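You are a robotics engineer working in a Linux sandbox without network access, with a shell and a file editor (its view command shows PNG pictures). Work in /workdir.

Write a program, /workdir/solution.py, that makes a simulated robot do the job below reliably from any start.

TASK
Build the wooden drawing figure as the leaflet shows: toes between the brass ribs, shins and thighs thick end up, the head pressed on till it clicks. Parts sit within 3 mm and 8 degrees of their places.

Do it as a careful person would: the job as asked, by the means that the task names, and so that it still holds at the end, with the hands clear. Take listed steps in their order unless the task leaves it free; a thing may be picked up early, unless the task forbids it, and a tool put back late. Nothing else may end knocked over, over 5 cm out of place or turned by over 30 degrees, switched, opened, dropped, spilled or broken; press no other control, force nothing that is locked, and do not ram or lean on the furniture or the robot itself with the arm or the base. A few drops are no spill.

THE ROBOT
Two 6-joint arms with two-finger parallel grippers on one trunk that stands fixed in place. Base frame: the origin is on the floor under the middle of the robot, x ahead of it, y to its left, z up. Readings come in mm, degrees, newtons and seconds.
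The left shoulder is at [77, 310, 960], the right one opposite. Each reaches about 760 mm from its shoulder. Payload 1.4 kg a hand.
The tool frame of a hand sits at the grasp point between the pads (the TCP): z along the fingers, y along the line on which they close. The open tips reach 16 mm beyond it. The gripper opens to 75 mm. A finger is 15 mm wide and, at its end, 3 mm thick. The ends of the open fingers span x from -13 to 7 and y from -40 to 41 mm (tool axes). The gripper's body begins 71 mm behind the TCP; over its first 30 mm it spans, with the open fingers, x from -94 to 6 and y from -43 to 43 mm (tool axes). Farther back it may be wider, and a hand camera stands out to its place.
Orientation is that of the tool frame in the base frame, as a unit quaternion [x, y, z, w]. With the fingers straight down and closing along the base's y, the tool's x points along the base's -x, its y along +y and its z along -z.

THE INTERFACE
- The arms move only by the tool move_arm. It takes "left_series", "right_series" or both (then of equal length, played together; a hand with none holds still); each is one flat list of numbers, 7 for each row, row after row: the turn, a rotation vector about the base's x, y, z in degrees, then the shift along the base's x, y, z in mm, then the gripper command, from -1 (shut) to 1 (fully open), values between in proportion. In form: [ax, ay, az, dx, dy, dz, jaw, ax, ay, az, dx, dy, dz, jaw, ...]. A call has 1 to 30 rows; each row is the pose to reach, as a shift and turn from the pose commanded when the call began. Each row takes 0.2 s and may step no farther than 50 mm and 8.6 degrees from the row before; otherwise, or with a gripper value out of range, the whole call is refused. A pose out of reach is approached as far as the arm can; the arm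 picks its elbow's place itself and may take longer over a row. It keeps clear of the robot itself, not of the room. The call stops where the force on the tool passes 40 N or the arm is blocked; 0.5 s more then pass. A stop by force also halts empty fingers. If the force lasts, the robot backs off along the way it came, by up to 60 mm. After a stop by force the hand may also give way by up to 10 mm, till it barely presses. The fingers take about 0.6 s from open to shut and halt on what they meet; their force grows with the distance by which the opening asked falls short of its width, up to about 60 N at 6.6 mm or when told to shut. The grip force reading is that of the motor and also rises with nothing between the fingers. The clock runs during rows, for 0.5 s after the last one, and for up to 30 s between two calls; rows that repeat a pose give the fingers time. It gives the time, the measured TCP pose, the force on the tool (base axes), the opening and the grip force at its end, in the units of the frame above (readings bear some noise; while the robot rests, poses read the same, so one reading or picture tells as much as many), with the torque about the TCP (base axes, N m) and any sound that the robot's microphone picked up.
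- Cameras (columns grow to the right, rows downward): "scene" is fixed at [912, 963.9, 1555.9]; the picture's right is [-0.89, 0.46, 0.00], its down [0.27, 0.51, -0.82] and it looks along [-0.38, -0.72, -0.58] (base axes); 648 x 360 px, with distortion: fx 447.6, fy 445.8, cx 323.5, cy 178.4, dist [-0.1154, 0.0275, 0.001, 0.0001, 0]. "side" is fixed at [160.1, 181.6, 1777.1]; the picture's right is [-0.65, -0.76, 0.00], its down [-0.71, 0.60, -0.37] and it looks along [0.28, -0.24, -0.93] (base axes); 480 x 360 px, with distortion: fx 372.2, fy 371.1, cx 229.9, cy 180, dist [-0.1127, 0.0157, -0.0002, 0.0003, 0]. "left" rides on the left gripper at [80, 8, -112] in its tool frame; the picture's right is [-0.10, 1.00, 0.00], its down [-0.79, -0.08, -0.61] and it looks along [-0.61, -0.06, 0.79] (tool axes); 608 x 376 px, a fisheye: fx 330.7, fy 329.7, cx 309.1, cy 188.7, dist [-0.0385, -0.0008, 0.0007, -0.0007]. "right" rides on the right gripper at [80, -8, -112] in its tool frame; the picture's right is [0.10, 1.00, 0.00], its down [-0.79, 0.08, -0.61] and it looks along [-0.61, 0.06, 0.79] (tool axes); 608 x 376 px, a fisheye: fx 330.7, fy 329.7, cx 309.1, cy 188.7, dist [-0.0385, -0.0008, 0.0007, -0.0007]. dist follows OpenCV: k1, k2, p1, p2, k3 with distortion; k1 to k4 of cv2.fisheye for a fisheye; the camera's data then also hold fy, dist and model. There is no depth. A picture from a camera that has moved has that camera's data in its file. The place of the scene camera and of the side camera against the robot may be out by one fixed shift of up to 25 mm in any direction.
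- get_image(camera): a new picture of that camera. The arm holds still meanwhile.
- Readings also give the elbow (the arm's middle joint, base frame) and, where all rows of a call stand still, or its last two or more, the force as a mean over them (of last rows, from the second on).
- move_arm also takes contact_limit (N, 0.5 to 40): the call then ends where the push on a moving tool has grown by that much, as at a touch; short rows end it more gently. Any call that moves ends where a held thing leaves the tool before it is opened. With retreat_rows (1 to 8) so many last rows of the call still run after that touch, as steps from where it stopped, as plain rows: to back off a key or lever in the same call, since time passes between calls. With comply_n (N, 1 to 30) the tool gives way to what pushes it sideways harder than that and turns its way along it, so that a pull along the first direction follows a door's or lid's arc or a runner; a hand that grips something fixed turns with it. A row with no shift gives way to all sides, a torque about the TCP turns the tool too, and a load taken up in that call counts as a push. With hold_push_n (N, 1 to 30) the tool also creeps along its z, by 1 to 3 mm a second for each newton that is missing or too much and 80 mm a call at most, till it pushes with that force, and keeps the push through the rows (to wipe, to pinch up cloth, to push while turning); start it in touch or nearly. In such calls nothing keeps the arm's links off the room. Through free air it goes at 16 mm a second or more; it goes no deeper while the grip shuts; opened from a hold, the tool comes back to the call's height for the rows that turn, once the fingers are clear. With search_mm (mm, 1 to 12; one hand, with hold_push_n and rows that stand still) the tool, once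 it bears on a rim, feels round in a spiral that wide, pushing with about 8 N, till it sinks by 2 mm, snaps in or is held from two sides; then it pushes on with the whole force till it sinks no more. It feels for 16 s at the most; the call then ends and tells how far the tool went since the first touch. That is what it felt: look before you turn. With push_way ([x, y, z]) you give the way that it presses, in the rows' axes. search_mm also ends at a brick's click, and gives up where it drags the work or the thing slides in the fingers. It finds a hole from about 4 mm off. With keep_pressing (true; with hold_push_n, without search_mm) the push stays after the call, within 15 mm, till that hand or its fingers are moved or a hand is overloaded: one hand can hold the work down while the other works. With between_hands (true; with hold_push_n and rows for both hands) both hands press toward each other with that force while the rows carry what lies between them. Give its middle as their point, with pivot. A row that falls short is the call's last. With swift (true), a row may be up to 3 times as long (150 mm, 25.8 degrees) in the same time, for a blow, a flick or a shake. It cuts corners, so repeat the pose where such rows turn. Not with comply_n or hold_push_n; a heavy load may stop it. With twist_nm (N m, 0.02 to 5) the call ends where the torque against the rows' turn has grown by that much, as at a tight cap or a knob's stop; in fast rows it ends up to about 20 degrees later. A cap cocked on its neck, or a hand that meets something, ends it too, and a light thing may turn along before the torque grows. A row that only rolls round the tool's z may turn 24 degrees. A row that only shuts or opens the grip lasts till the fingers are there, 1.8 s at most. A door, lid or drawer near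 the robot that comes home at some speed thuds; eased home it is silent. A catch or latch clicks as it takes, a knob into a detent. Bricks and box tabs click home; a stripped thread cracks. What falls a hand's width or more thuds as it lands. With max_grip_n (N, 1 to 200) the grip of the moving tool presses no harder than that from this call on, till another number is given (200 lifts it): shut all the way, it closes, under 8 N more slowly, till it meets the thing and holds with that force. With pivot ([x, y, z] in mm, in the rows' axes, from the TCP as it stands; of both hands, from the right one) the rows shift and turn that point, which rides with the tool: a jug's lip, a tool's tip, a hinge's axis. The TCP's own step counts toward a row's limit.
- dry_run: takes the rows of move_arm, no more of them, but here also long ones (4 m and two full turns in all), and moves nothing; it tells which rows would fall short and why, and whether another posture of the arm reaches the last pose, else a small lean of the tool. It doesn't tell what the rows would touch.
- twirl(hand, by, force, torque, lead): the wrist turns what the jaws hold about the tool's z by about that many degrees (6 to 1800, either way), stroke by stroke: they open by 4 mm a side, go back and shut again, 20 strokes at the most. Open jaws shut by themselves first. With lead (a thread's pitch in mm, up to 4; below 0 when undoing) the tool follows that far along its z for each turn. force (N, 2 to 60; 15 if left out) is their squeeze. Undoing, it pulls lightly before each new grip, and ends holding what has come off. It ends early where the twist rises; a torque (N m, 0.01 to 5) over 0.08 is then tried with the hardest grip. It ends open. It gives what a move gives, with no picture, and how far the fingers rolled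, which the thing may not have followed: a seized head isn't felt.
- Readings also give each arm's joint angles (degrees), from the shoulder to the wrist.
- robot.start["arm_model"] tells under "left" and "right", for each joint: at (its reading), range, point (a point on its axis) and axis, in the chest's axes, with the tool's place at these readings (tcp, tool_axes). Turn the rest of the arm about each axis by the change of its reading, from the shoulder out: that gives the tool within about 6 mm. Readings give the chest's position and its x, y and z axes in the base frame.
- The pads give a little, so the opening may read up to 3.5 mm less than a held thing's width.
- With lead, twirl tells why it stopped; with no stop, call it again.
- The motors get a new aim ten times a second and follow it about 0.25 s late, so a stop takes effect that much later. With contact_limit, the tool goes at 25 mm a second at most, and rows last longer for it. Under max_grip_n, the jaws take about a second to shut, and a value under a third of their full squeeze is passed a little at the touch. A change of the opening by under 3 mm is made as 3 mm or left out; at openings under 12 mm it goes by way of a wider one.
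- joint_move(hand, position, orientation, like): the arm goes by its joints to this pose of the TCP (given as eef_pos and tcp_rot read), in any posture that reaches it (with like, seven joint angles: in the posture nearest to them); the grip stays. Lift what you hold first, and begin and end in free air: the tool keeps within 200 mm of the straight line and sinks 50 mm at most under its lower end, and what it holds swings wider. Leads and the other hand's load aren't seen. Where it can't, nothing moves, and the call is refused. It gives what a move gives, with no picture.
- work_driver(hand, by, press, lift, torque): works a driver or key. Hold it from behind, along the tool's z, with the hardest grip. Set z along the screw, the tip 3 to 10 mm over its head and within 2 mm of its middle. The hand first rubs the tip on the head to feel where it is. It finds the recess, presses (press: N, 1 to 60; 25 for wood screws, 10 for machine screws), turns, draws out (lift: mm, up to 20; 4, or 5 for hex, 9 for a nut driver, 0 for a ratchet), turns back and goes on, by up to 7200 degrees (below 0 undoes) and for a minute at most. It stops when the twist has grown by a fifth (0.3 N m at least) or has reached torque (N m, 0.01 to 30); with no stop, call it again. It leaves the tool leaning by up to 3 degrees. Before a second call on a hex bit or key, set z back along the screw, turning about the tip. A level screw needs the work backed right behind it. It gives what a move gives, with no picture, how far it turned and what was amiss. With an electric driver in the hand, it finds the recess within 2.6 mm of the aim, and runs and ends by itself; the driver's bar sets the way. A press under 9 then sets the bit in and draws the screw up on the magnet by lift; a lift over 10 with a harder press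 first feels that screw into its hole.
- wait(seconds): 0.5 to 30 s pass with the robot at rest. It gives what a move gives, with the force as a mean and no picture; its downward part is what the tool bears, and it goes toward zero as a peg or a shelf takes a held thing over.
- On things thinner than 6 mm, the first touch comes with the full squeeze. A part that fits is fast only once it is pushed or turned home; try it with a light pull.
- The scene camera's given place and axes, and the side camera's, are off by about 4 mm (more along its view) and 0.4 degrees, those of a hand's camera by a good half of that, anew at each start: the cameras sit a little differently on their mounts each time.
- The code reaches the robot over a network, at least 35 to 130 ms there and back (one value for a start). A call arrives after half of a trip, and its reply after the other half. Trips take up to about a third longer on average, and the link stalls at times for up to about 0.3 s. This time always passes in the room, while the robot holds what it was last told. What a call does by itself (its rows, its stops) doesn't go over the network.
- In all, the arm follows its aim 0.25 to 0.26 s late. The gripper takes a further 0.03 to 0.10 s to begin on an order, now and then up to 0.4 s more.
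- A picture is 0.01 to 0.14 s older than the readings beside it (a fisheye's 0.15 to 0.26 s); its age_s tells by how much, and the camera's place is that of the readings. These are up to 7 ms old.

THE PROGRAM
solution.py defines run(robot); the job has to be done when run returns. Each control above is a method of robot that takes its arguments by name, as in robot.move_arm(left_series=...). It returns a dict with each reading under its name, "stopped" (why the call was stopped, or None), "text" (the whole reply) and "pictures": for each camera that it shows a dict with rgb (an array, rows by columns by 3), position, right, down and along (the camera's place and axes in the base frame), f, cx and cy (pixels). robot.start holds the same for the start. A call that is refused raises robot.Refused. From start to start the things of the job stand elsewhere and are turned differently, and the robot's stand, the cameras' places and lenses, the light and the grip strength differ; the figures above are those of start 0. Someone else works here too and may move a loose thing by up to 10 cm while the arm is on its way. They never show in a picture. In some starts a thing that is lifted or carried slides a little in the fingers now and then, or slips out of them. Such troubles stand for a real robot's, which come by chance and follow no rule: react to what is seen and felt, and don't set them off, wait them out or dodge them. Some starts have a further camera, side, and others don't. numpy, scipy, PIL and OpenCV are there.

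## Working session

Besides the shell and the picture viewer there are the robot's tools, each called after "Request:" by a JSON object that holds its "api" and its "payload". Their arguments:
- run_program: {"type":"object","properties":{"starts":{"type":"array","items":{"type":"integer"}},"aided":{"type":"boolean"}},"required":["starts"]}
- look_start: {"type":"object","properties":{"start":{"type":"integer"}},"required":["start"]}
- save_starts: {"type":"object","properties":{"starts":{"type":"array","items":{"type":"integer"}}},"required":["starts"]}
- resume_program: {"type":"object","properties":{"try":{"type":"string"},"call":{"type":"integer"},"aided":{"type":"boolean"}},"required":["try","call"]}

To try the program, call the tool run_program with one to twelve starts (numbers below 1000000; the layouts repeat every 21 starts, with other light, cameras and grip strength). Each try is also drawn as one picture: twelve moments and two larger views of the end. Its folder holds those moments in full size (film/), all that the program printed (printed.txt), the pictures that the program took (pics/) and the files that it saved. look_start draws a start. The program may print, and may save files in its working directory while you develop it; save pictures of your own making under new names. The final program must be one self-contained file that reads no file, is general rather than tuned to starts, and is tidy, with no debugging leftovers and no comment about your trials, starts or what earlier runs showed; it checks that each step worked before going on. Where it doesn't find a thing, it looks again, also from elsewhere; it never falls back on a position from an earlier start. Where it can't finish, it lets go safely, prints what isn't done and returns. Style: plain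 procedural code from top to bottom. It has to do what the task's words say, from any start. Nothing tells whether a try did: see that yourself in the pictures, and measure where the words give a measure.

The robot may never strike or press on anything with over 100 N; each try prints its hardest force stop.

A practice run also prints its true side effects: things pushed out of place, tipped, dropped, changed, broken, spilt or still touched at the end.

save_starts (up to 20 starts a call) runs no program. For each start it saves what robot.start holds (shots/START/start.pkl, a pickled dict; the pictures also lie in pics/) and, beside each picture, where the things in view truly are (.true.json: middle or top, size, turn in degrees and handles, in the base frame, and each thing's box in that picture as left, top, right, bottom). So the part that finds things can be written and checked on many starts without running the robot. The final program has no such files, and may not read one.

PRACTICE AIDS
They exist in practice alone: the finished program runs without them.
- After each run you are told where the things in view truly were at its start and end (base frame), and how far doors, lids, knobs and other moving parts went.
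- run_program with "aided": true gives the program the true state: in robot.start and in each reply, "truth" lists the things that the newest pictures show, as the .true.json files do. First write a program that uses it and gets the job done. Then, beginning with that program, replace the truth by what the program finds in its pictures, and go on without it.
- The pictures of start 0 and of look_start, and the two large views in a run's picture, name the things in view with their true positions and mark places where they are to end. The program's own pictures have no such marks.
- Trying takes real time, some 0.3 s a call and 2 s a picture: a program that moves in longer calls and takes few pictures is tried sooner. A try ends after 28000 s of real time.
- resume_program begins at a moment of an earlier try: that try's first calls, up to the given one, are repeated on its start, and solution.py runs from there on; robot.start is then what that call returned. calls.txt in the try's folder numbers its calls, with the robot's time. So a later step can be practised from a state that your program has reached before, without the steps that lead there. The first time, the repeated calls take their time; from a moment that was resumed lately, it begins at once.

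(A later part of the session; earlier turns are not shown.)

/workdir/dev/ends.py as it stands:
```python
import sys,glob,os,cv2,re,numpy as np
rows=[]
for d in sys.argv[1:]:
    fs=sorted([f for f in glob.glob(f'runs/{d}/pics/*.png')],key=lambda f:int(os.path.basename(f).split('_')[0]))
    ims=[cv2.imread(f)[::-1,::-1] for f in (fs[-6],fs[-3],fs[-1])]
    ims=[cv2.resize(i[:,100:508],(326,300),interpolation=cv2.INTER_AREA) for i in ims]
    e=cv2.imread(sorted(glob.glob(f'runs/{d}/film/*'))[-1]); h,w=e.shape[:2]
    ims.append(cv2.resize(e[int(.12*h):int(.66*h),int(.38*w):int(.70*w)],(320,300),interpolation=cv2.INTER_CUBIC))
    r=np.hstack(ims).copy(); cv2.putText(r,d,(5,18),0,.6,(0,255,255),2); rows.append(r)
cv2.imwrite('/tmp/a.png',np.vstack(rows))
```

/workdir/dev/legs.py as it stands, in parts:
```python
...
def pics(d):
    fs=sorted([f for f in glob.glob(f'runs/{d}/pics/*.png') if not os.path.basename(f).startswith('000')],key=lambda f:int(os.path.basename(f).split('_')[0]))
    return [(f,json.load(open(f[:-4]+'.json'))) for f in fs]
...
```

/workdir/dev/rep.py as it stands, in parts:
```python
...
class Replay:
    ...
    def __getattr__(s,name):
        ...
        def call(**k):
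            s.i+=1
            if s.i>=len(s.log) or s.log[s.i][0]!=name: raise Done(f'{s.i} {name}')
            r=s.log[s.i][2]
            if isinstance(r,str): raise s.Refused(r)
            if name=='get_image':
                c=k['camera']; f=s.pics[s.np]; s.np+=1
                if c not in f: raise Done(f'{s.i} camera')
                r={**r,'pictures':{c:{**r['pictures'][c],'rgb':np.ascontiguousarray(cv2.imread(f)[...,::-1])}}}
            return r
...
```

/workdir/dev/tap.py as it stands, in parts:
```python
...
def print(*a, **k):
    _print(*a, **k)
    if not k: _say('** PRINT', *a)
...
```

View /tmp/a.png

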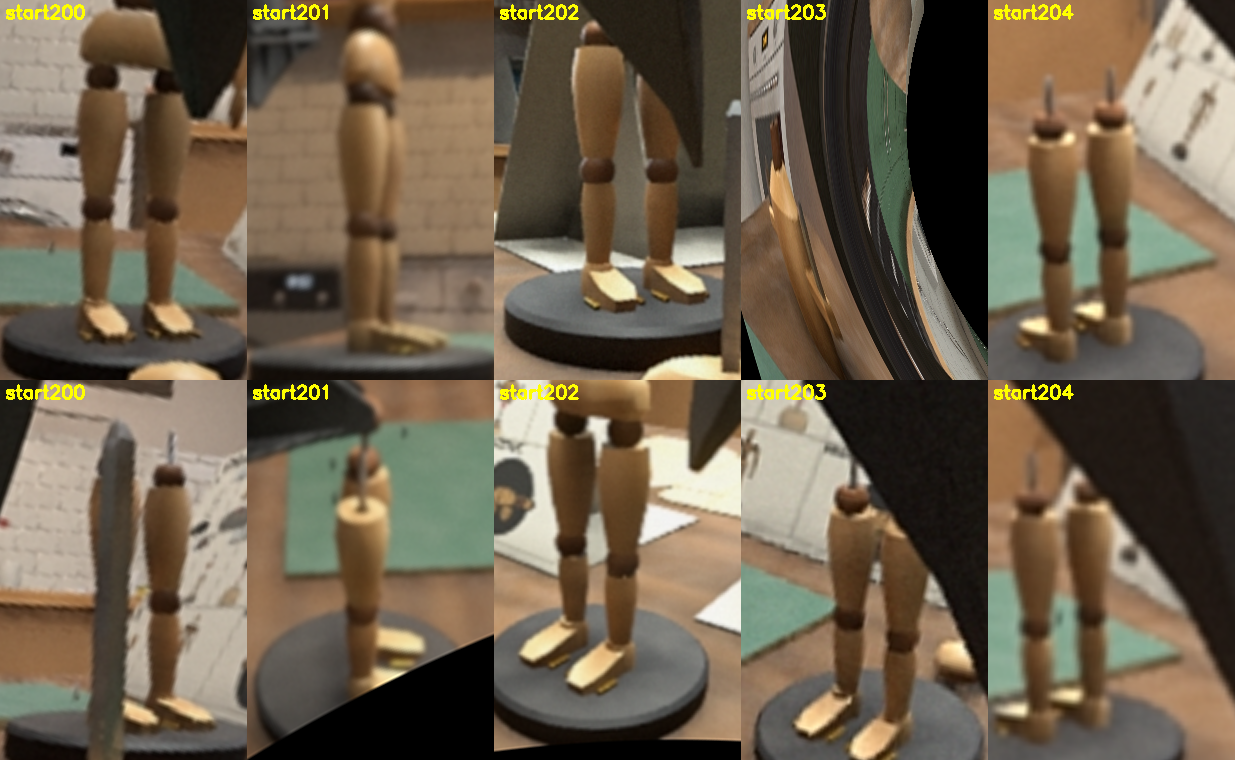

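```bash
cd /workdir; cat > dev/before.py <<'E'
import sys; sys.path[:0]=['dev']
from legs import *
rows=[]
for d in sys.argv[1:]:
    P=pics(d); n=[int(os.path.basename(f).split('_')[0]) for f,j in P]; calls=[l.split() for l in open(f'runs/{d}/calls.txt')]
    # two waits in a row mark a recovery
    rec=[int(a[0]) for a,b in zip(calls,calls[1:]) if a[3]=='wait' and b[3]!='get_image']; rec=[r for r,q in zip(rec,[-99]+rec) if r-q>6]
    gi=[int(c[0]) for c in calls if c[3]=='get_image']; print(d,rec,len(gi),len(P))
    for r in rec:
        k=sum(g<r for g in gi); row=np.hstack([cv2.resize(cv2.imread(f)[::-1,::-1][60:,110:500],(330,267),interpolation=cv2.INTER_AREA) for f,j in P[k-4:k]]).copy()
        cv2.putText(row,f'{d[4:]} {r}',(5,18),0,.6,(0,255,255),2); rows.append(row)
cv2.imwrite('/tmp/a.png',np.vstack(rows))
E
python3 dev/before.py 049_start200 049_start202 049_start203 049_start204
```

```text
049_start200 [428] 240 240
049_start202 [859, 949, 971] 276 276
049_start203 [726] 249 249
049_start204 [750] 268 268
```

View /tmp/a.png

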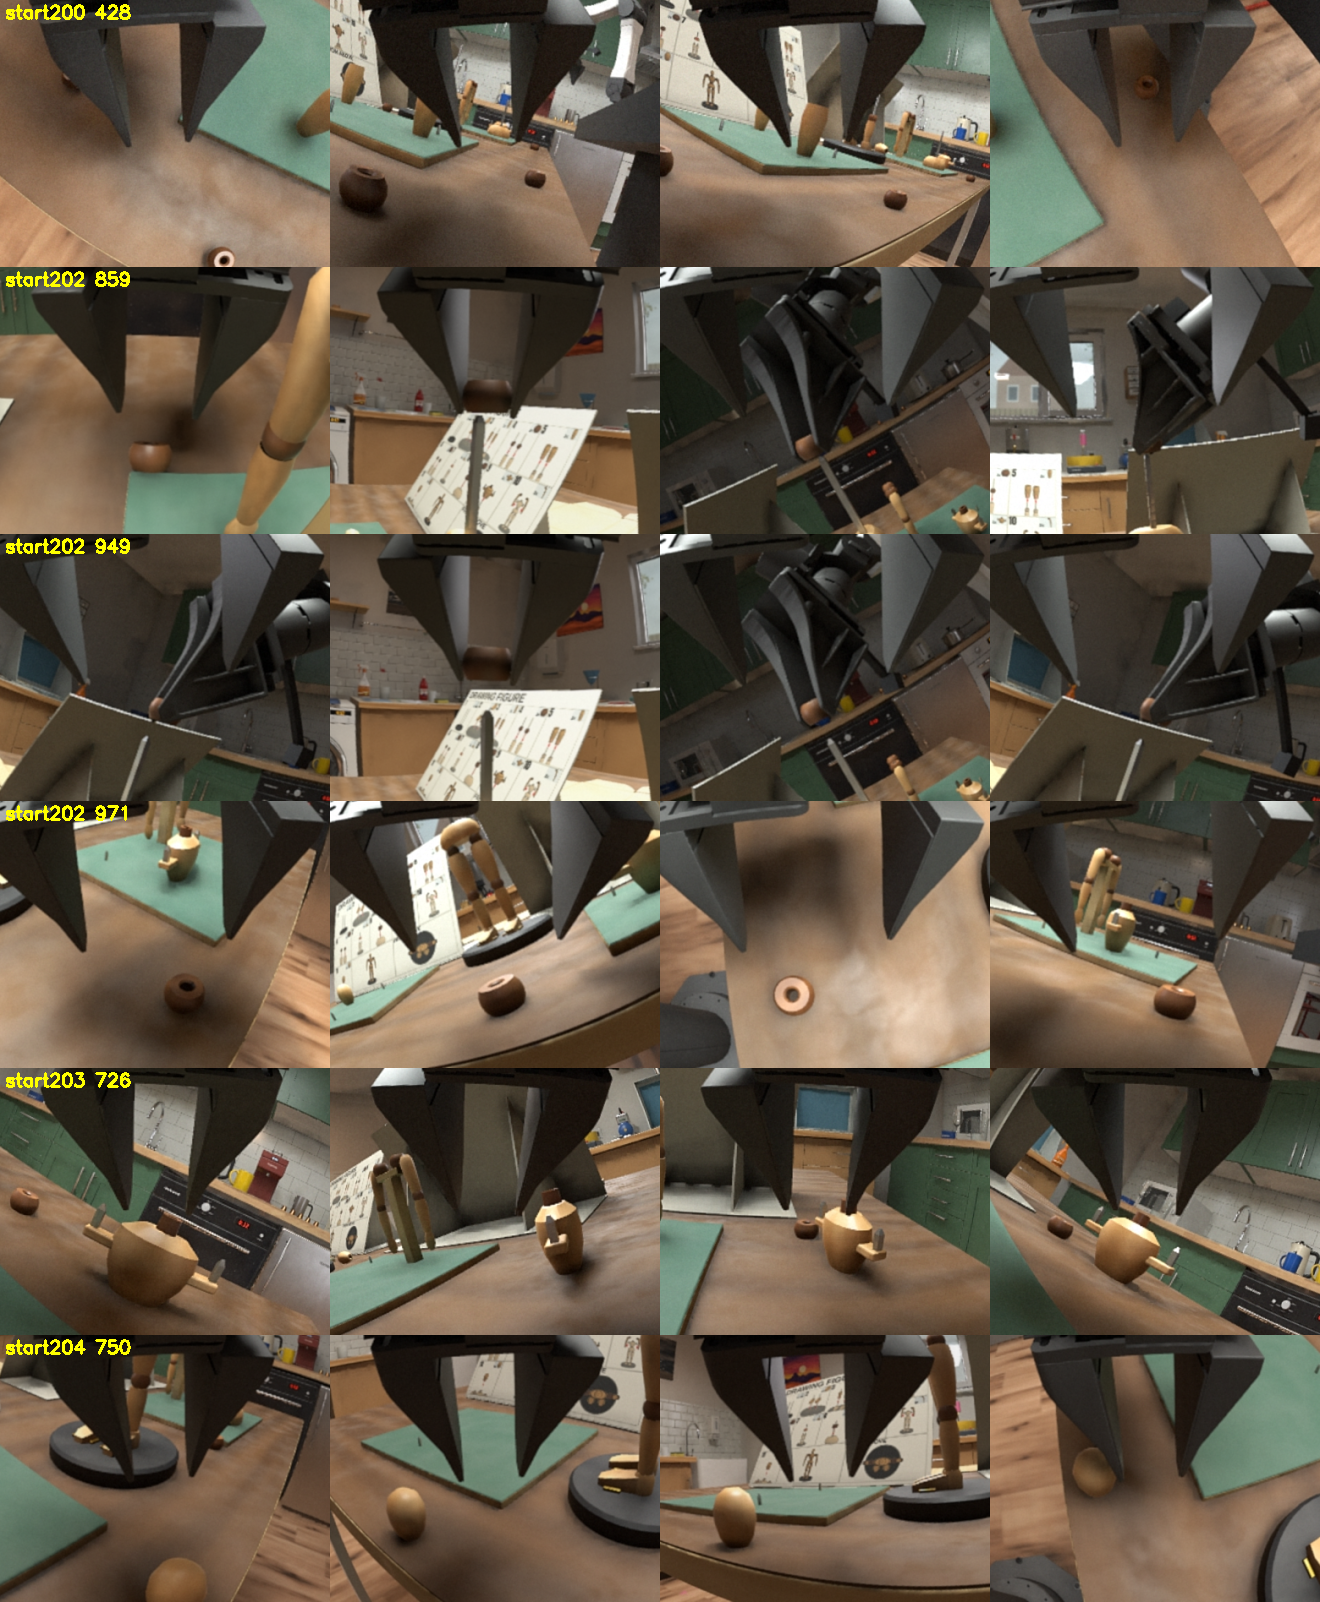

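Request:
{"api": "run_program", "payload": {"starts": [205,206,207,208,209]}}

```text
start 205: the program ran to its end; ended at 2959 s after 1257 calls; force stops 0; side effects: none; picture: runs/050_start205/film.png
truly, at the start (base frame, mm): figure stand middle [504.0, -40.0, 817.0], turned 2.0 degrees; wooden foot middle [269.0, 273.0, 738.0], turned -24.0 degrees; wooden foot middle [554.0, 94.0, 738.0], turned -156.0 degrees; wooden shin middle [347.0, 182.0, 759.0], turned -89.0 degrees; wooden shin middle [416.0, 303.0, 759.0], turned -89.0 degrees; small joint ball middle [397.0, 92.0, 745.0], turned 54.0 degrees; small joint ball middle [423.0, 386.0, 736.0], turned -9.0 degrees; wooden thigh middle [487.0, 183.0, 766.0], turned -89.0 degrees; wooden thigh middle [346.0, 242.0, 766.0], turned -89.0 degrees; small joint ball middle [442.0, 223.0, 745.0], turned -168.0 degrees; small joint ball middle [552.0, 214.0, 736.0], turned -102.0 degrees; wooden pelvis middle [266.0, -275.0, 781.0], turned -166.0 degrees; large waist ball middle [435.0, -447.0, 747.0], turned -8.0 degrees; wooden chest middle [377.0, -234.0, 768.0], turned -23.0 degrees; wooden arm middle [520.0, -372.0, 811.0], turned -83.0 degrees; wooden arm middle [514.0, -318.0, 811.0], turned 97.0 degrees
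truly, at the end (base frame, mm): figure stand middle [504.0, -40.0, 817.0], turned 2.0 degrees; wooden foot middle [487.0, -53.0, 756.0], turned 2.0 degrees; wooden foot middle [523.0, -53.0, 756.0], turned 2.0 degrees; wooden shin middle [521.0, -39.0, 784.0], turned 136.0 degrees; wooden shin middle [486.0, -40.0, 784.0], turned -88.0 degrees; small joint ball middle [522.0, -39.0, 811.0], turned 5.0 degrees; small joint ball middle [485.0, -41.0, 878.0], turned -112.0 degrees; wooden thigh middle [522.0, -39.0, 845.0], turned -115.0 degrees; wooden thigh middle [486.0, -40.0, 845.0], turned -115.0 degrees; small joint ball middle [485.0, -40.0, 811.0], turned -151.0 degrees; small joint ball middle [522.0, -39.0, 878.0], turned -165.0 degrees; wooden pelvis middle [504.0, -39.0, 935.0], turned 2.0 degrees; large waist ball middle [504.0, -38.0, 920.0], turned 4.0 degrees; wooden chest middle [504.0, -39.0, 957.0], turned 0.0 degrees; wooden arm middle [552.0, -39.0, 916.0], turned 0.0 degrees; wooden arm middle [455.0, -39.0, 916.0], turned -180.0 degrees
The figure is built.

start 206: the program ran to its end; ended at 2584 s after 1106 calls; force stops 0; side effects: none; picture: runs/050_start206/film.png
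truly, at the start (base frame, mm): figure stand middle [462.0, 15.0, 817.0], turned 109.0 degrees; wooden foot middle [330.0, -94.0, 738.0], turned -95.0 degrees; wooden foot middle [551.0, 442.0, 738.0], turned -110.0 degrees; wooden shin middle [420.0, 234.0, 759.0], turned -92.0 degrees; wooden shin middle [498.0, 326.0, 759.0], turned 167.0 degrees; small joint ball middle [537.0, 155.0, 745.0], turned -4.0 degrees; small joint ball middle [598.0, 291.0, 745.0], turned -138.0 degrees; wooden thigh middle [553.0, 243.0, 766.0], turned -124.0 degrees; wooden thigh middle [422.0, 294.0, 766.0], turned -92.0 degrees; small joint ball middle [314.0, 166.0, 736.0], turned 163.0 degrees; small joint ball middle [468.0, 436.0, 736.0], turned -100.0 degrees; wooden pelvis middle [428.0, -432.0, 781.0], turned -180.0 degrees; large waist ball middle [343.0, 72.0, 738.0], turned -79.0 degrees; wooden chest middle [390.0, -328.0, 768.0], turned -89.0 degrees; wooden arm middle [545.0, -283.0, 811.0], turned -92.0 degrees; wooden arm middle [547.0, -228.0, 811.0], turned 88.0 degrees
truly, at the end (base frame, mm): figure stand middle [462.0, 15.0, 817.0], turned 109.0 degrees; wooden foot middle [480.0, 3.0, 756.0], turned 111.0 degrees; wooden foot middle [468.0, 37.0, 756.0], turned 109.0 degrees; wooden shin middle [468.0, -2.0, 784.0], turned -114.0 degrees; wooden shin middle [456.0, 31.0, 784.0], turned 160.0 degrees; small joint ball middle [455.0, 32.0, 811.0], turned -24.0 degrees; small joint ball middle [467.0, -2.0, 878.0], turned 176.0 degrees; wooden thigh middle [468.0, -2.0, 845.0], turned -160.0 degrees; wooden thigh middle [456.0, 32.0, 845.0], turned -75.0 degrees; small joint ball middle [468.0, -2.0, 811.0], turned 175.0 degrees; small joint ball middle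 [456.0, 33.0, 878.0], turned -155.0 degrees; wooden pelvis middle [462.0, 15.0, 935.0], turned -71.0 degrees; large waist ball middle [461.0, 15.0, 920.0], turned -93.0 degrees; wooden chest middle [462.0, 15.0, 957.0], turned -69.0 degrees; wooden arm middle [479.0, -30.0, 916.0], turned -69.0 degrees; wooden arm middle [445.0, 60.0, 916.0], turned 111.0 degrees
The figure is built.

start 207: the program ran to its end; ended at 3356 s after 1484 calls; force stops 0; side effects: none; picture: runs/050_start207/film.png
truly, at the start (base frame, mm): figure stand middle [542.0, 196.0, 817.0], turned 77.0 degrees; wooden foot middle [426.0, 578.0, 738.0], turned 128.0 degrees; wooden foot middle [603.0, 628.0, 738.0], turned 134.0 degrees; wooden shin middle [460.0, 385.0, 759.0], turned -90.0 degrees; wooden shin middle [531.0, 469.0, 759.0], turned 52.0 degrees; small joint ball middle [367.0, 299.0, 736.0], turned 159.0 degrees; small joint ball middle [586.0, 324.0, 745.0], turned 42.0 degrees; wooden thigh middle [600.0, 385.0, 766.0], turned -90.0 degrees; wooden thigh middle [460.0, 445.0, 766.0], turned -90.0 degrees; small joint ball middle [403.0, 228.0, 736.0], turned 40.0 degrees; small joint ball middle [672.0, 176.0, 736.0], turned 7.0 degrees; wooden pelvis middle [397.0, 129.0, 781.0], turned 68.0 degrees; large waist ball middle [532.0, -256.0, 738.0], turned 112.0 degrees; wooden chest middle [504.0, -23.0, 768.0], turned 107.0 degrees; wooden arm middle [594.0, -125.0, 811.0], turned -94.0 degrees; wooden arm middle [597.0, -70.0, 811.0], turned 86.0 degrees
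truly, at the end (base frame, mm): figure stand middle [542.0, 196.0, 817.0], turned 77.0 degrees; wooden foot middle [559.0, 210.0, 756.0], turned 77.0 degrees; wooden foot middle [552.0, 175.0, 756.0], turned 79.0 degrees; wooden shin middle [538.0, 179.0, 784.0], turned -159.0 degrees; wooden shin middle [546.0, 213.0, 784.0], turned 81.0 degrees; small joint ball middle [546.0, 213.0, 811.0], turned 161.0 degrees; wooden thigh middle [546.0, 213.0, 845.0], turned -169.0 degrees; wooden thigh middle [538.0, 178.0, 845.0], turned -68.0 degrees; small joint ball middle [546.0, 214.0, 878.0], turned -14.0 degrees; small joint ball middle [538.0, 177.0, 878.0], turned 31.0 degrees; wooden pelvis middle [542.0, 196.0, 935.0], turned 78.0 degrees; large waist ball middle [542.0, 195.0, 920.0], turned -15.0 degrees; wooden chest middle [543.0, 196.0, 957.0], turned -100.0 degrees; wooden arm middle [534.0, 149.0, 916.0], turned -100.0 degrees; wooden arm middle [552.0, 244.0, 916.0], turned 80.0 degrees; wooden head middle [542.0, 196.0, 1005.0], turned -149.0 degrees
Setback: the foot has moved
Setback: the foot isn't where it was
Setback: the foot isn't where it was
Setback: the chest has slipped out
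Setback: the chest isn't in its seat
The figure is built.

start 208: the program ran to its end; ended at 2693 s after 1152 calls; force stops 0; side effects: none; picture: runs/050_start208/film.png
truly, at the start (base frame, mm): figure stand middle [475.0, 68.0, 817.0], turned -22.0 degrees; wooden foot middle [480.0, 206.0, 747.0], turned -164.0 degrees; wooden foot middle [367.0, 225.0, 738.0], turned -149.0 degrees; wooden shin middle [460.0, 285.0, 759.0], turned -90.0 degrees; wooden shin middle [543.0, 393.0, 759.0], turned -151.0 degrees; small joint ball middle [724.0, 96.0, 736.0], turned -57.0 degrees; small joint ball middle [417.0, 477.0, 736.0], turned -64.0 degrees; wooden thigh middle [621.0, 274.0, 766.0], turned 179.0 degrees; wooden thigh middle [448.0, 349.0, 766.0], turned 8.0 degrees; small joint ball middle [479.0, 477.0, 736.0], turned 51.0 degrees; small joint ball middle [586.0, 368.0, 745.0], turned 38.0 degrees; wooden pelvis middle [660.0, 136.0, 781.0], turned -83.0 degrees; large waist ball middle [583.0, -347.0, 738.0], turned -76.0 degrees; wooden chest middle [401.0, -241.0, 759.0], turned -51.0 degrees; wooden arm middle [590.0, -233.0, 811.0], turned -90.0 degrees; wooden arm middle [590.0, -178.0, 811.0], turned 90.0 degrees
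truly, at the end (base frame, mm): figure stand middle [475.0, 69.0, 817.0], turned -22.0 degrees; wooden foot middle [487.0, 50.0, 756.0], turned -22.0 degrees; wooden foot middle [453.0, 63.0, 756.0], turned -24.0 degrees; wooden shin middle [458.0, 75.0, 784.0], turned -145.0 degrees; wooden shin middle [492.0, 62.0, 784.0], turned 30.0 degrees; small joint ball middle [492.0, 61.0, 811.0], turned -110.0 degrees; wooden thigh middle [492.0, 61.0, 845.0], turned 157.0 degrees; wooden thigh middle [459.0, 75.0, 845.0], turned -74.0 degrees; small joint ball middle [458.0, 75.0, 878.0], turned 6.0 degrees; small joint ball middle [458.0, 75.0, 811.0], turned 17.0 degrees; wooden pelvis middle [475.0, 69.0, 935.0], turned -22.0 degrees; large waist ball middle [475.0, 70.0, 920.0], turned -37.0 degrees; wooden chest middle [474.0, 69.0, 957.0], turned -23.0 degrees; wooden arm middle [519.0, 50.0, 916.0], turned -23.0 degrees; wooden arm middle [430.0, 88.0, 916.0], turned 157.0 degrees; wooden head middle [475.0, 69.0, 1005.0], turned -37.0 degrees
The figure is built.

start 209: the program ran to its end; ended at 3017 s after 1298 calls; force stops 0; side effects: none; picture: runs/050_start209/film.png
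truly, at the start (base frame, mm): figure stand middle [505.0, 33.0, 817.0], turned -84.0 degrees; wooden foot middle [434.0, 122.0, 739.0], turned 86.0 degrees; wooden foot middle [601.0, 320.0, 744.0], turned -137.0 degrees; wooden shin middle [425.0, 220.0, 759.0], turned -104.0 degrees; wooden shin middle [487.0, 370.0, 759.0], turned 32.0 degrees; small joint ball middle [608.0, -7.0, 736.0], turned 162.0 degrees; small joint ball middle [350.0, 76.0, 736.0], turned -27.0 degrees; wooden thigh middle [550.0, 235.0, 766.0], turned -90.0 degrees; wooden thigh middle [410.0, 295.0, 766.0], turned -90.0 degrees; small joint ball middle [381.0, 31.0, 736.0], turned -171.0 degrees; small joint ball middle [576.0, 414.0, 736.0], turned 12.0 degrees; wooden pelvis middle [336.0, -313.0, 781.0], turned 134.0 degrees; large waist ball middle [444.0, -291.0, 747.0], turned 60.0 degrees; wooden chest middle [559.0, -400.0, 759.0], turned 165.0 degrees; wooden arm middle [540.0, -283.0, 811.0], turned -90.0 degrees; wooden arm middle [540.0, -228.0, 811.0], turned 90.0 degrees
truly, at the end (base frame, mm): figure stand middle [505.0, 33.0, 817.0], turned -84.0 degrees; wooden foot middle [494.0, 14.0, 756.0], turned -85.0 degrees; wooden foot middle [490.0, 49.0, 756.0], turned -85.0 degrees; wooden shin middle [503.0, 50.0, 784.0], turned -152.0 degrees; wooden shin middle [507.0, 16.0, 784.0], turned 62.0 degrees; small joint ball middle [504.0, 51.0, 878.0], turned 173.0 degrees; small joint ball middle [503.0, 51.0, 811.0], turned -85.0 degrees; wooden thigh middle [507.0, 15.0, 845.0], turned 166.0 degrees; wooden thigh middle [504.0, 51.0, 845.0], turned -59.0 degrees; small joint ball middle [507.0, 15.0, 811.0], turned -179.0 degrees; wooden pelvis middle [506.0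, 33.0, 935.0], turned 96.0 degrees; large waist ball middle [505.0, 33.0, 920.0], turned 167.0 degrees; wooden chest middle [506.0, 33.0, 957.0], turned -84.0 degrees; wooden arm middle [511.0, -15.0, 916.0], turned -84.0 degrees; wooden arm middle [501.0, 81.0, 916.0], turned 96.0 degrees; wooden head middle [506.0, 33.0, 1005.0], turned -99.0 degrees
Setback: the foot isn't where it was
The figure is built.
```

```bash
cd /workdir; python3 dev/ends.py 050_start205 050_start206 050_start207 050_start208 050_start209; cp /tmp/a.png /tmp/e.png; python3 dev/legs.py 050_start205,504,-40,2 050_start206,462,15,109 050_start207,542,196,77 050_start208,475,69,-22 050_start209,505,33,-84; cp /tmp/a.png /tmp/l.png; python3 dev/before.py 050_start207 050_start209; python3 -c "
import cv2
for f in 'ea': i=cv2.imread(f'/tmp/{f}.png'); cv2.imwrite(f'/tmp/{f}.png',cv2.resize(i,None,fx=.75,fy=.75,interpolation=cv2.INTER_AREA))"
```

```text
050_start207 [161, 177, 280, 1075, 1093] 322 322
050_start209 [225] 258 258
```

View /tmp/e.png

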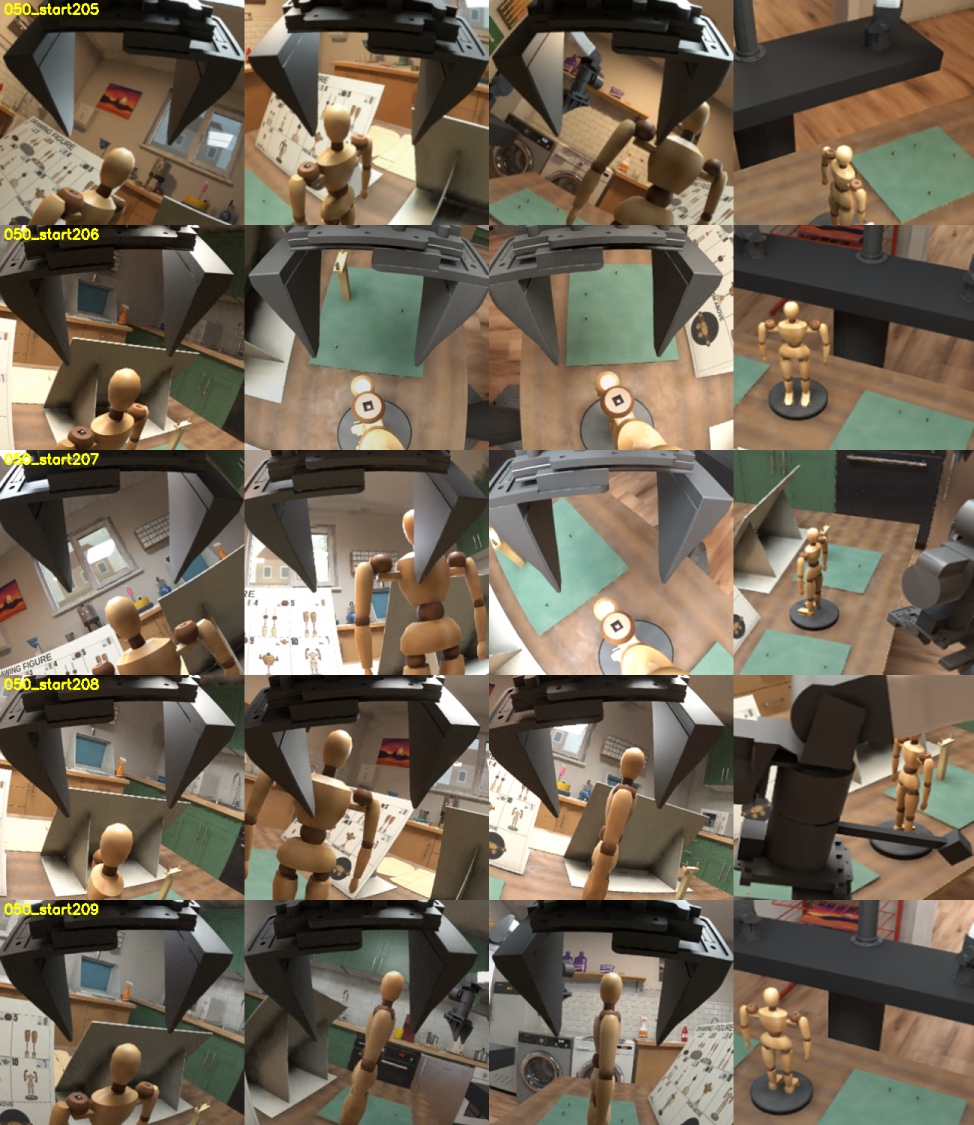

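View /tmp/l.png

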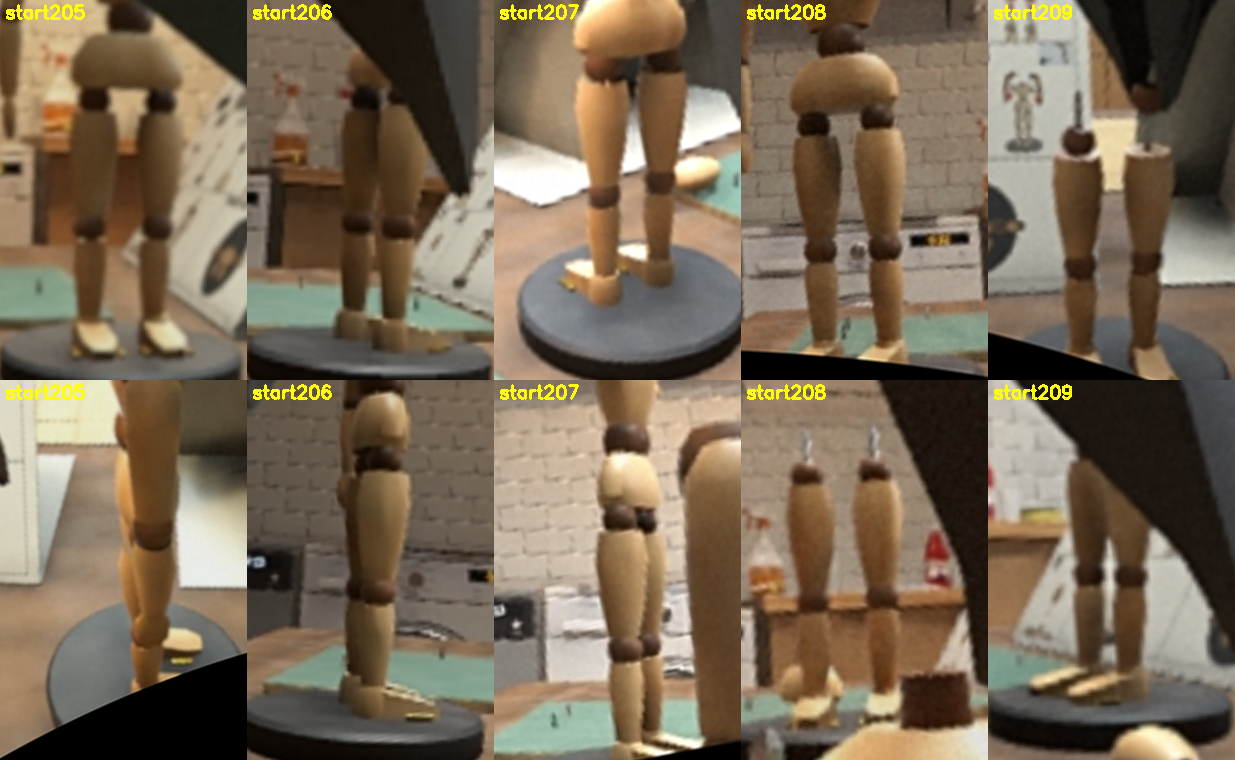

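View /tmp/a.png

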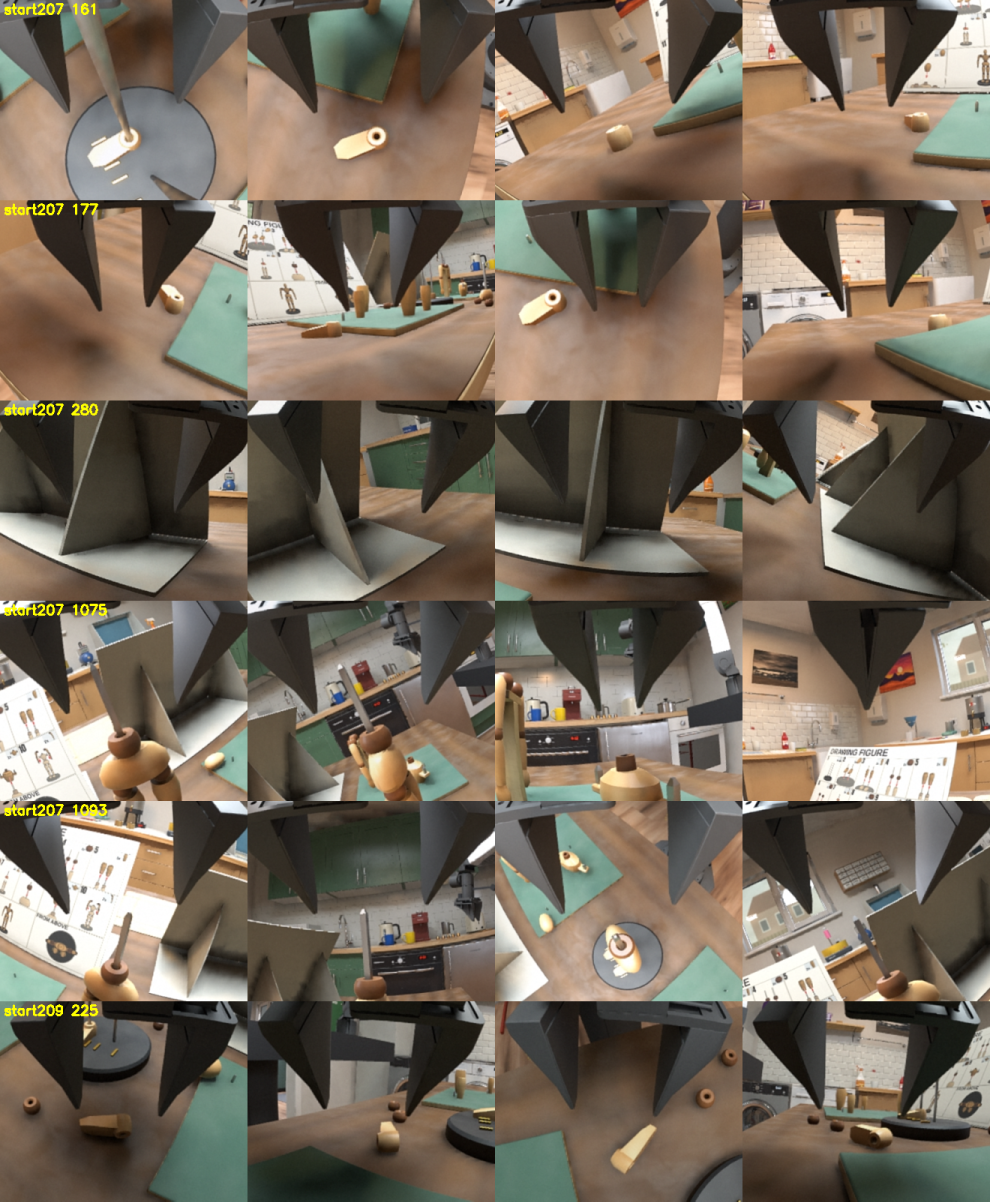

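Request:
{"api": "run_program", "payload": {"starts": [210,212,214,216,217]}}

```text
start 210: the program ran to its end; ended at 2594 s after 1096 calls; force stops 0; side effects: none; picture: runs/051_start210/film.png
truly, at the start (base frame, mm): figure stand middle [477.0, -92.0, 817.0], turned 173.0 degrees; wooden foot middle [366.0, 7.0, 738.0], turned -91.0 degrees; wooden foot middle [474.0, 65.0, 745.0], turned 129.0 degrees; wooden shin middle [419.0, 159.0, 759.0], turned -81.0 degrees; wooden shin middle [470.0, 288.0, 759.0], turned -81.0 degrees; small joint ball middle [588.0, -62.0, 736.0], turned 114.0 degrees; small joint ball middle [315.0, 256.0, 736.0], turned -68.0 degrees; wooden thigh middle [545.0, 168.0, 766.0], turned 40.0 degrees; wooden thigh middle [410.0, 218.0, 766.0], turned -81.0 degrees; small joint ball middle [608.0, 188.0, 739.0], turned 90.0 degrees; small joint ball middle [374.0, 282.0, 745.0], turned 104.0 degrees; wooden pelvis middle [341.0, -372.0, 781.0], turned -31.0 degrees; large waist ball middle [618.0, -309.0, 738.0], turned -3.0 degrees; wooden chest middle [325.0, -221.0, 759.0], turned -98.0 degrees; wooden arm middle [540.0, -383.0, 811.0], turned -90.0 degrees; wooden arm middle [540.0, -328.0, 811.0], turned 90.0 degrees
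truly, at the end (base frame, mm): figure stand middle [477.0, -92.0, 817.0], turned 173.0 degrees; wooden foot middle [460.0, -77.0, 756.0], turned 172.0 degrees; wooden foot middle [497.0, -80.0, 756.0], turned 172.0 degrees; wooden shin middle [459.0, -89.0, 784.0], turned -77.0 degrees; wooden shin middle [495.0, -95.0, 784.0], turned 144.0 degrees; small joint ball middle [459.0, -90.0, 878.0], turned 107.0 degrees; small joint ball middle [495.0, -94.0, 811.0], turned -40.0 degrees; wooden thigh middle [494.0, -94.0, 845.0], turned 18.0 degrees; wooden thigh middle [459.0, -90.0, 845.0], turned -77.0 degrees; small joint ball middle [495.0, -95.0, 878.0], turned -72.0 degrees; small joint ball middle [459.0, -90.0, 811.0], turned 144.0 degrees; wooden pelvis middle [477.0, -91.0, 935.0], turned -7.0 degrees; large waist ball middle [476.0, -91.0, 920.0], turned 71.0 degrees; wooden chest middle [477.0, -91.0, 957.0], turned 174.0 degrees; wooden arm middle [525.0, -96.0, 916.0], turned -6.0 degrees; wooden arm middle [429.0, -85.0, 916.0], turned 174.0 degrees
The figure is built.

start 212: the program ran to its end; ended at 2760 s after 1164 calls; force stops 0; side effects: none; picture: runs/051_start212/film.png
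truly, at the start (base frame, mm): figure stand middle [517.0, -97.0, 817.0], turned 175.0 degrees; wooden foot middle [404.0, -133.0, 738.0], turned 150.0 degrees; wooden foot middle [606.0, 197.0, 747.0], turned 51.0 degrees; wooden shin middle [460.0, 85.0, 759.0], turned -90.0 degrees; wooden shin middle [528.0, 193.0, 759.0], turned 28.0 degrees; small joint ball middle [524.0, 307.0, 736.0], turned 97.0 degrees; small joint ball middle [565.0, 135.0, 745.0], turned -166.0 degrees; wooden thigh middle [600.0, 85.0, 766.0], turned -90.0 degrees; wooden thigh middle [460.0, 145.0, 766.0], turned -90.0 degrees; small joint ball middle [627.0, 271.0, 736.0], turned 25.0 degrees; small joint ball middle [368.0, 169.0, 736.0], turned -141.0 degrees; wooden pelvis middle [442.0, -200.0, 781.0], turned -2.0 degrees; large waist ball middle [336.0, -350.0, 738.0], turned 144.0 degrees; wooden chest middle [462.0, -320.0, 768.0], turned 101.0 degrees; wooden arm middle [536.0, -454.0, 811.0], turned -98.0 degrees; wooden arm middle [543.0, -399.0, 811.0], turned 82.0 degrees
truly, at the end (base frame, mm): figure stand middle [517.0, -97.0, 817.0], turned 175.0 degrees; wooden foot middle [500.0, -82.0, 756.0], turned 173.0 degrees; wooden foot middle [536.0, -84.0, 756.0], turned 175.0 degrees; wooden shin middle [499.0, -95.0, 784.0], turned -107.0 degrees; wooden shin middle [535.0, -98.0, 784.0], turned 75.0 degrees; small joint ball middle [498.0, -95.0, 878.0], turned 80.0 degrees; small joint ball middle [498.0, -95.0, 811.0], turned 174.0 degrees; wooden thigh middle [534.0, -98.0, 845.0], turned -132.0 degrees; wooden thigh middle [498.0, -94.0, 845.0], turned -110.0 degrees; small joint ball middle [535.0, -99.0, 878.0], turned 10.0 degrees; small joint ball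 middle [535.0, -98.0, 811.0], turned 155.0 degrees; wooden pelvis middle [517.0, -96.0, 935.0], turned -5.0 degrees; large waist ball middle [517.0, -97.0, 920.0], turned 65.0 degrees; wooden chest middle [517.0, -96.0, 957.0], turned 174.0 degrees; wooden arm middle [565.0, -101.0, 916.0], turned -6.0 degrees; wooden arm middle [469.0, -92.0, 916.0], turned 174.0 degrees
The figure is built.

start 214: the program ran to its end; ended at 2740 s after 1129 calls; force stops 0; side effects: none; picture: runs/051_start214/film.png
truly, at the start (base frame, mm): figure stand middle [465.0, -86.0, 817.0], turned -116.0 degrees; wooden foot middle [282.0, -224.0, 738.0], turned -43.0 degrees; wooden foot middle [452.0, 33.0, 742.0], turned 91.0 degrees; wooden shin middle [361.0, 144.0, 759.0], turned -93.0 degrees; wooden shin middle [447.0, 243.0, 759.0], turned 11.0 degrees; small joint ball middle [469.0, 86.0, 745.0], turned 8.0 degrees; small joint ball middle [415.0, 317.0, 739.0], turned 137.0 degrees; wooden thigh middle [501.0, 136.0, 766.0], turned -93.0 degrees; wooden thigh middle [364.0, 204.0, 766.0], turned -93.0 degrees; small joint ball middle [341.0, -66.0, 736.0], turned 70.0 degrees; small joint ball middle [327.0, 135.0, 745.0], turned -85.0 degrees; wooden pelvis middle [279.0, -370.0, 781.0], turned -173.0 degrees; large waist ball middle [294.0, -152.0, 738.0], turned -124.0 degrees; wooden chest middle [362.0, -382.0, 768.0], turned 118.0 degrees; wooden arm middle [490.0, -383.0, 811.0], turned -90.0 degrees; wooden arm middle [490.0, -328.0, 811.0], turned 90.0 degrees
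truly, at the end (base frame, mm): figure stand middle [465.0, -86.0, 817.0], turned -116.0 degrees; wooden foot middle [445.0, -97.0, 756.0], turned -116.0 degrees; wooden foot middle [461.0, -64.0, 756.0], turned -117.0 degrees; wooden shin middle [457.0, -103.0, 784.0], turned 169.0 degrees; wooden shin middle [473.0, -71.0, 784.0], turned 19.0 degrees; small joint ball middle [458.0, -103.0, 811.0], turned 5.0 degrees; small joint ball middle [474.0, -70.0, 878.0], turned -176.0 degrees; wooden thigh middle [457.0, -103.0, 845.0], turned -80.0 degrees; wooden thigh middle [474.0, -70.0, 845.0], turned -108.0 degrees; small joint ball middle [457.0, -102.0, 878.0], turned 111.0 degrees; small joint ball middle [473.0, -70.0, 811.0], turned -179.0 degrees; wooden pelvis middle [466.0, -86.0, 935.0], turned -115.0 degrees; large waist ball middle [465.0, -85.0, 920.0], turned 171.0 degrees; wooden chest middle [466.0, -85.0, 957.0], turned -115.0 degrees; wooden arm middle [486.0, -42.0, 916.0], turned 65.0 degrees; wooden arm middle [445.0, -129.0, 916.0], turned -115.0 degrees
Setback: the left arm was stopped
Setback: no grip gets a foot to its place
The figure is built.

start 216: the program ran to its end; ended at 2775 s after 1219 calls; force stops 0; side effects: none; picture: runs/051_start216/film.png
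truly, at the start (base frame, mm): figure stand middle [477.0, -118.0, 817.0], turned -63.0 degrees; wooden foot middle [337.0, -35.0, 738.0], turned -122.0 degrees; wooden foot middle [346.0, 205.0, 738.0], turned 97.0 degrees; wooden shin middle [410.0, 85.0, 759.0], turned -90.0 degrees; wooden shin middle [480.0, 205.0, 759.0], turned -90.0 degrees; small joint ball middle [433.0, 224.0, 745.0], turned -169.0 degrees; small joint ball middle [480.0, 286.0, 736.0], turned -27.0 degrees; wooden thigh middle [550.0, 85.0, 766.0], turned -90.0 degrees; wooden thigh middle [429.0, 136.0, 766.0], turned 31.0 degrees; small joint ball middle [538.0, 149.0, 745.0], turned -113.0 degrees; small joint ball middle [586.0, 276.0, 736.0], turned -118.0 degrees; wooden pelvis middle [335.0, -184.0, 781.0], turned -76.0 degrees; large waist ball middle [483.0, -406.0, 747.0], turned 129.0 degrees; wooden chest middle [337.0, -382.0, 759.0], turned 116.0 degrees; wooden arm middle [552.0, -485.0, 811.0], turned -98.0 degrees; wooden arm middle [559.0, -431.0, 811.0], turned 82.0 degrees
truly, at the end (base frame, mm): figure stand middle [454.0, -204.0, 817.0], turned -69.0 degrees; wooden foot middle [448.0, -225.0, 756.0], turned -67.0 degrees; wooden foot middle [435.0, -192.0, 756.0], turned -67.0 degrees; wooden shin middle [447.0, -186.0, 784.0], turned 175.0 degrees; wooden shin middle [461.0, -221.0, 784.0], turned -85.0 degrees; small joint ball middle [461.0, -220.0, 811.0], turned -158.0 degrees; small joint ball middle [447.0, -186.0, 878.0], turned -33.0 degrees; wooden thigh middle [461.0, -221.0, 845.0], turned -47.0 degrees; wooden thigh middle [447.0, -187.0, 845.0], turned -42.0 degrees; small joint ball middle [447.0, -187.0, 811.0], turned -176.0 degrees;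 small joint ball middle [460.0, -221.0, 878.0], turned -110.0 degrees; wooden pelvis middle [454.0, -204.0, 935.0], turned -69.0 degrees; large waist ball middle [453.0, -203.0, 920.0], turned 154.0 degrees; wooden chest middle [454.0, -204.0, 957.0], turned 112.0 degrees; wooden arm middle [472.0, -249.0, 916.0], turned -68.0 degrees; wooden arm middle [436.0, -159.0, 916.0], turned 112.0 degrees
The figure is built.

start 217: the program ran to its end; ended at 2606 s after 1157 calls; force stops 0; side effects: none; picture: runs/051_start217/film.png
truly, at the start (base frame, mm): figure stand middle [548.0, -24.0, 817.0], turned -74.0 degrees; wooden foot middle [540.0, 420.0, 738.0], turned 108.0 degrees; wooden foot middle [619.0, 366.0, 738.0], turned 63.0 degrees; wooden shin middle [478.0, 171.0, 759.0], turned -90.0 degrees; wooden shin middle [548.0, 291.0, 759.0], turned -90.0 degrees; small joint ball middle [396.0, 297.0, 736.0], turned -39.0 degrees; small joint ball middle [412.0, 32.0, 736.0], turned -106.0 degrees; wooden thigh middle [599.0, 180.0, 766.0], turned 54.0 degrees; wooden thigh middle [466.0, 243.0, 766.0], turned -40.0 degrees; small joint ball middle [381.0, 219.0, 736.0], turned -12.0 degrees; small joint ball middle [548.0, 247.0, 745.0], turned 158.0 degrees; wooden pelvis middle [547.0, -306.0, 790.0], turned 40.0 degrees; large waist ball middle [391.0, -217.0, 738.0], turned 84.0 degrees; wooden chest middle [508.0, -208.0, 768.0], turned -16.0 degrees; wooden arm middle [608.0, -350.0, 811.0], turned -86.0 degrees; wooden arm middle [604.0, -295.0, 811.0], turned 94.0 degrees
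truly, at the end (base frame, mm): figure stand middle [548.0, -24.0, 817.0], turned -74.0 degrees; wooden foot middle [540.0, -45.0, 756.0], turned -74.0 degrees; wooden foot middle [530.0, -10.0, 756.0], turned -75.0 degrees; wooden shin middle [543.0, -6.0, 784.0], turned -145.0 degrees; wooden shin middle [553.0, -41.0, 784.0], turned -47.0 degrees; small joint ball middle [543.0, -7.0, 878.0], turned -130.0 degrees; small joint ball middle [553.0, -41.0, 811.0], turned -119.0 degrees; wooden thigh middle [553.0, -41.0, 845.0], turned -15.0 degrees; wooden thigh middle [543.0, -7.0, 845.0], turned -101.0 degrees; small joint ball middle [553.0, -41.0, 878.0], turned -15.0 degrees; small joint ball middle [543.0, -6.0, 811.0], turned 136.0 degrees; wooden pelvis middle [549.0, -24.0, 935.0], turned 106.0 degrees; large waist ball middle [548.0, -24.0, 920.0], turned 162.0 degrees; wooden chest middle [548.0, -25.0, 957.0], turned -74.0 degrees; wooden arm middle [562.0, -71.0, 916.0], turned -74.0 degrees; wooden arm middle [535.0, 22.0, 916.0], turned 106.0 degrees
The figure is built.
```

```bash
cd /workdir; python3 dev/ends.py 051_start210 051_start212 051_start214 051_start216 051_start217; cp /tmp/a.png /tmp/e.png; python3 dev/legs.py 051_start210,477,-92,173 051_start212,517,-97,175 051_start214,465,-86,-116 051_start216,454,-204,-69 051_start217,548,-24,-74; cp /tmp/a.png /tmp/l.png; python3 dev/before.py 051_start214; python3 - <<'E'
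import cv2,glob,numpy as np,sys
sys.path[:0]=['dev']
from legs import *
i=cv2.imread('/tmp/e.png'); cv2.imwrite('/tmp/e.png',cv2.resize(i,None,fx=.7,fy=.7,interpolation=cv2.INTER_AREA))
a=cv2.imread('/tmp/a.png')
fs=sorted(glob.glob('runs/051_start216/film/*'))[:3]; print(fs)
row=np.hstack([cv2.resize(cv2.imread(f),(440,244),interpolation=cv2.INTER_AREA) for f in fs])
for k,f in enumerate(fs): cv2.putText(row,'216 '+f.split('/')[-1],(5+440*k,18),0,.6,(0,255,255),2)
cv2.imwrite('/tmp/a.png',np.vstack([a,row]))
E
sed -n 86,135p runs/051_start214/calls.txt | tr '\n' ';' | cut -c1-1500
```

```text
051_start214 [115, 163] 219 219
['runs/051_start216/film/00_0s.png', 'runs/051_start216/film/01_55s.png', 'runs/051_start216/film/02_112s.png']
86 138.5 s wait;87 138.6 s get_image;88 141.9 s move_arm;89 175.8 s move_arm;90 176.9 s wait;91 177.1 s get_image;92 182.2 s move_arm;93 183.3 s wait;94 183.5 s get_image;95 187.5 s move_arm;96 192.3 s move_arm;97 193.4 s wait;98 193.6 s get_image;99 196.3 s move_arm;100 198.0 s move_arm;101 199.6 s move_arm;102 201.3 s move_arm;103 203.7 s move_arm;104 206.2 s move_arm;105 211.4 s move_arm;106 212.6 s wait;107 212.7 s get_image;108 218.7 s move_arm;109 219.8 s wait;110 220.0 s get_image;111 227.5 s move_arm;112 228.7 s wait;113 228.9 s get_image;114 234.0 s move_arm;115 235.2 s wait;116 236.3 s wait;117 237.2 s joint_move;118 241.9 s move_arm;119 243.5 s move_arm;120 244.6 s wait;121 244.8 s get_image;122 250.7 s move_arm;123 251.8 s wait;124 252.0 s get_image;125 259.9 s move_arm;126 261.0 s wait;127 261.1 s get_image;128 268.9 s move_arm;129 270.4 s move_arm;130 272.9 s move_arm;131 274.6 s move_arm;132 276.2 s move_arm;133 278.1 s move_arm;134 279.9 s move_arm;135 281.1 s wait;
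```

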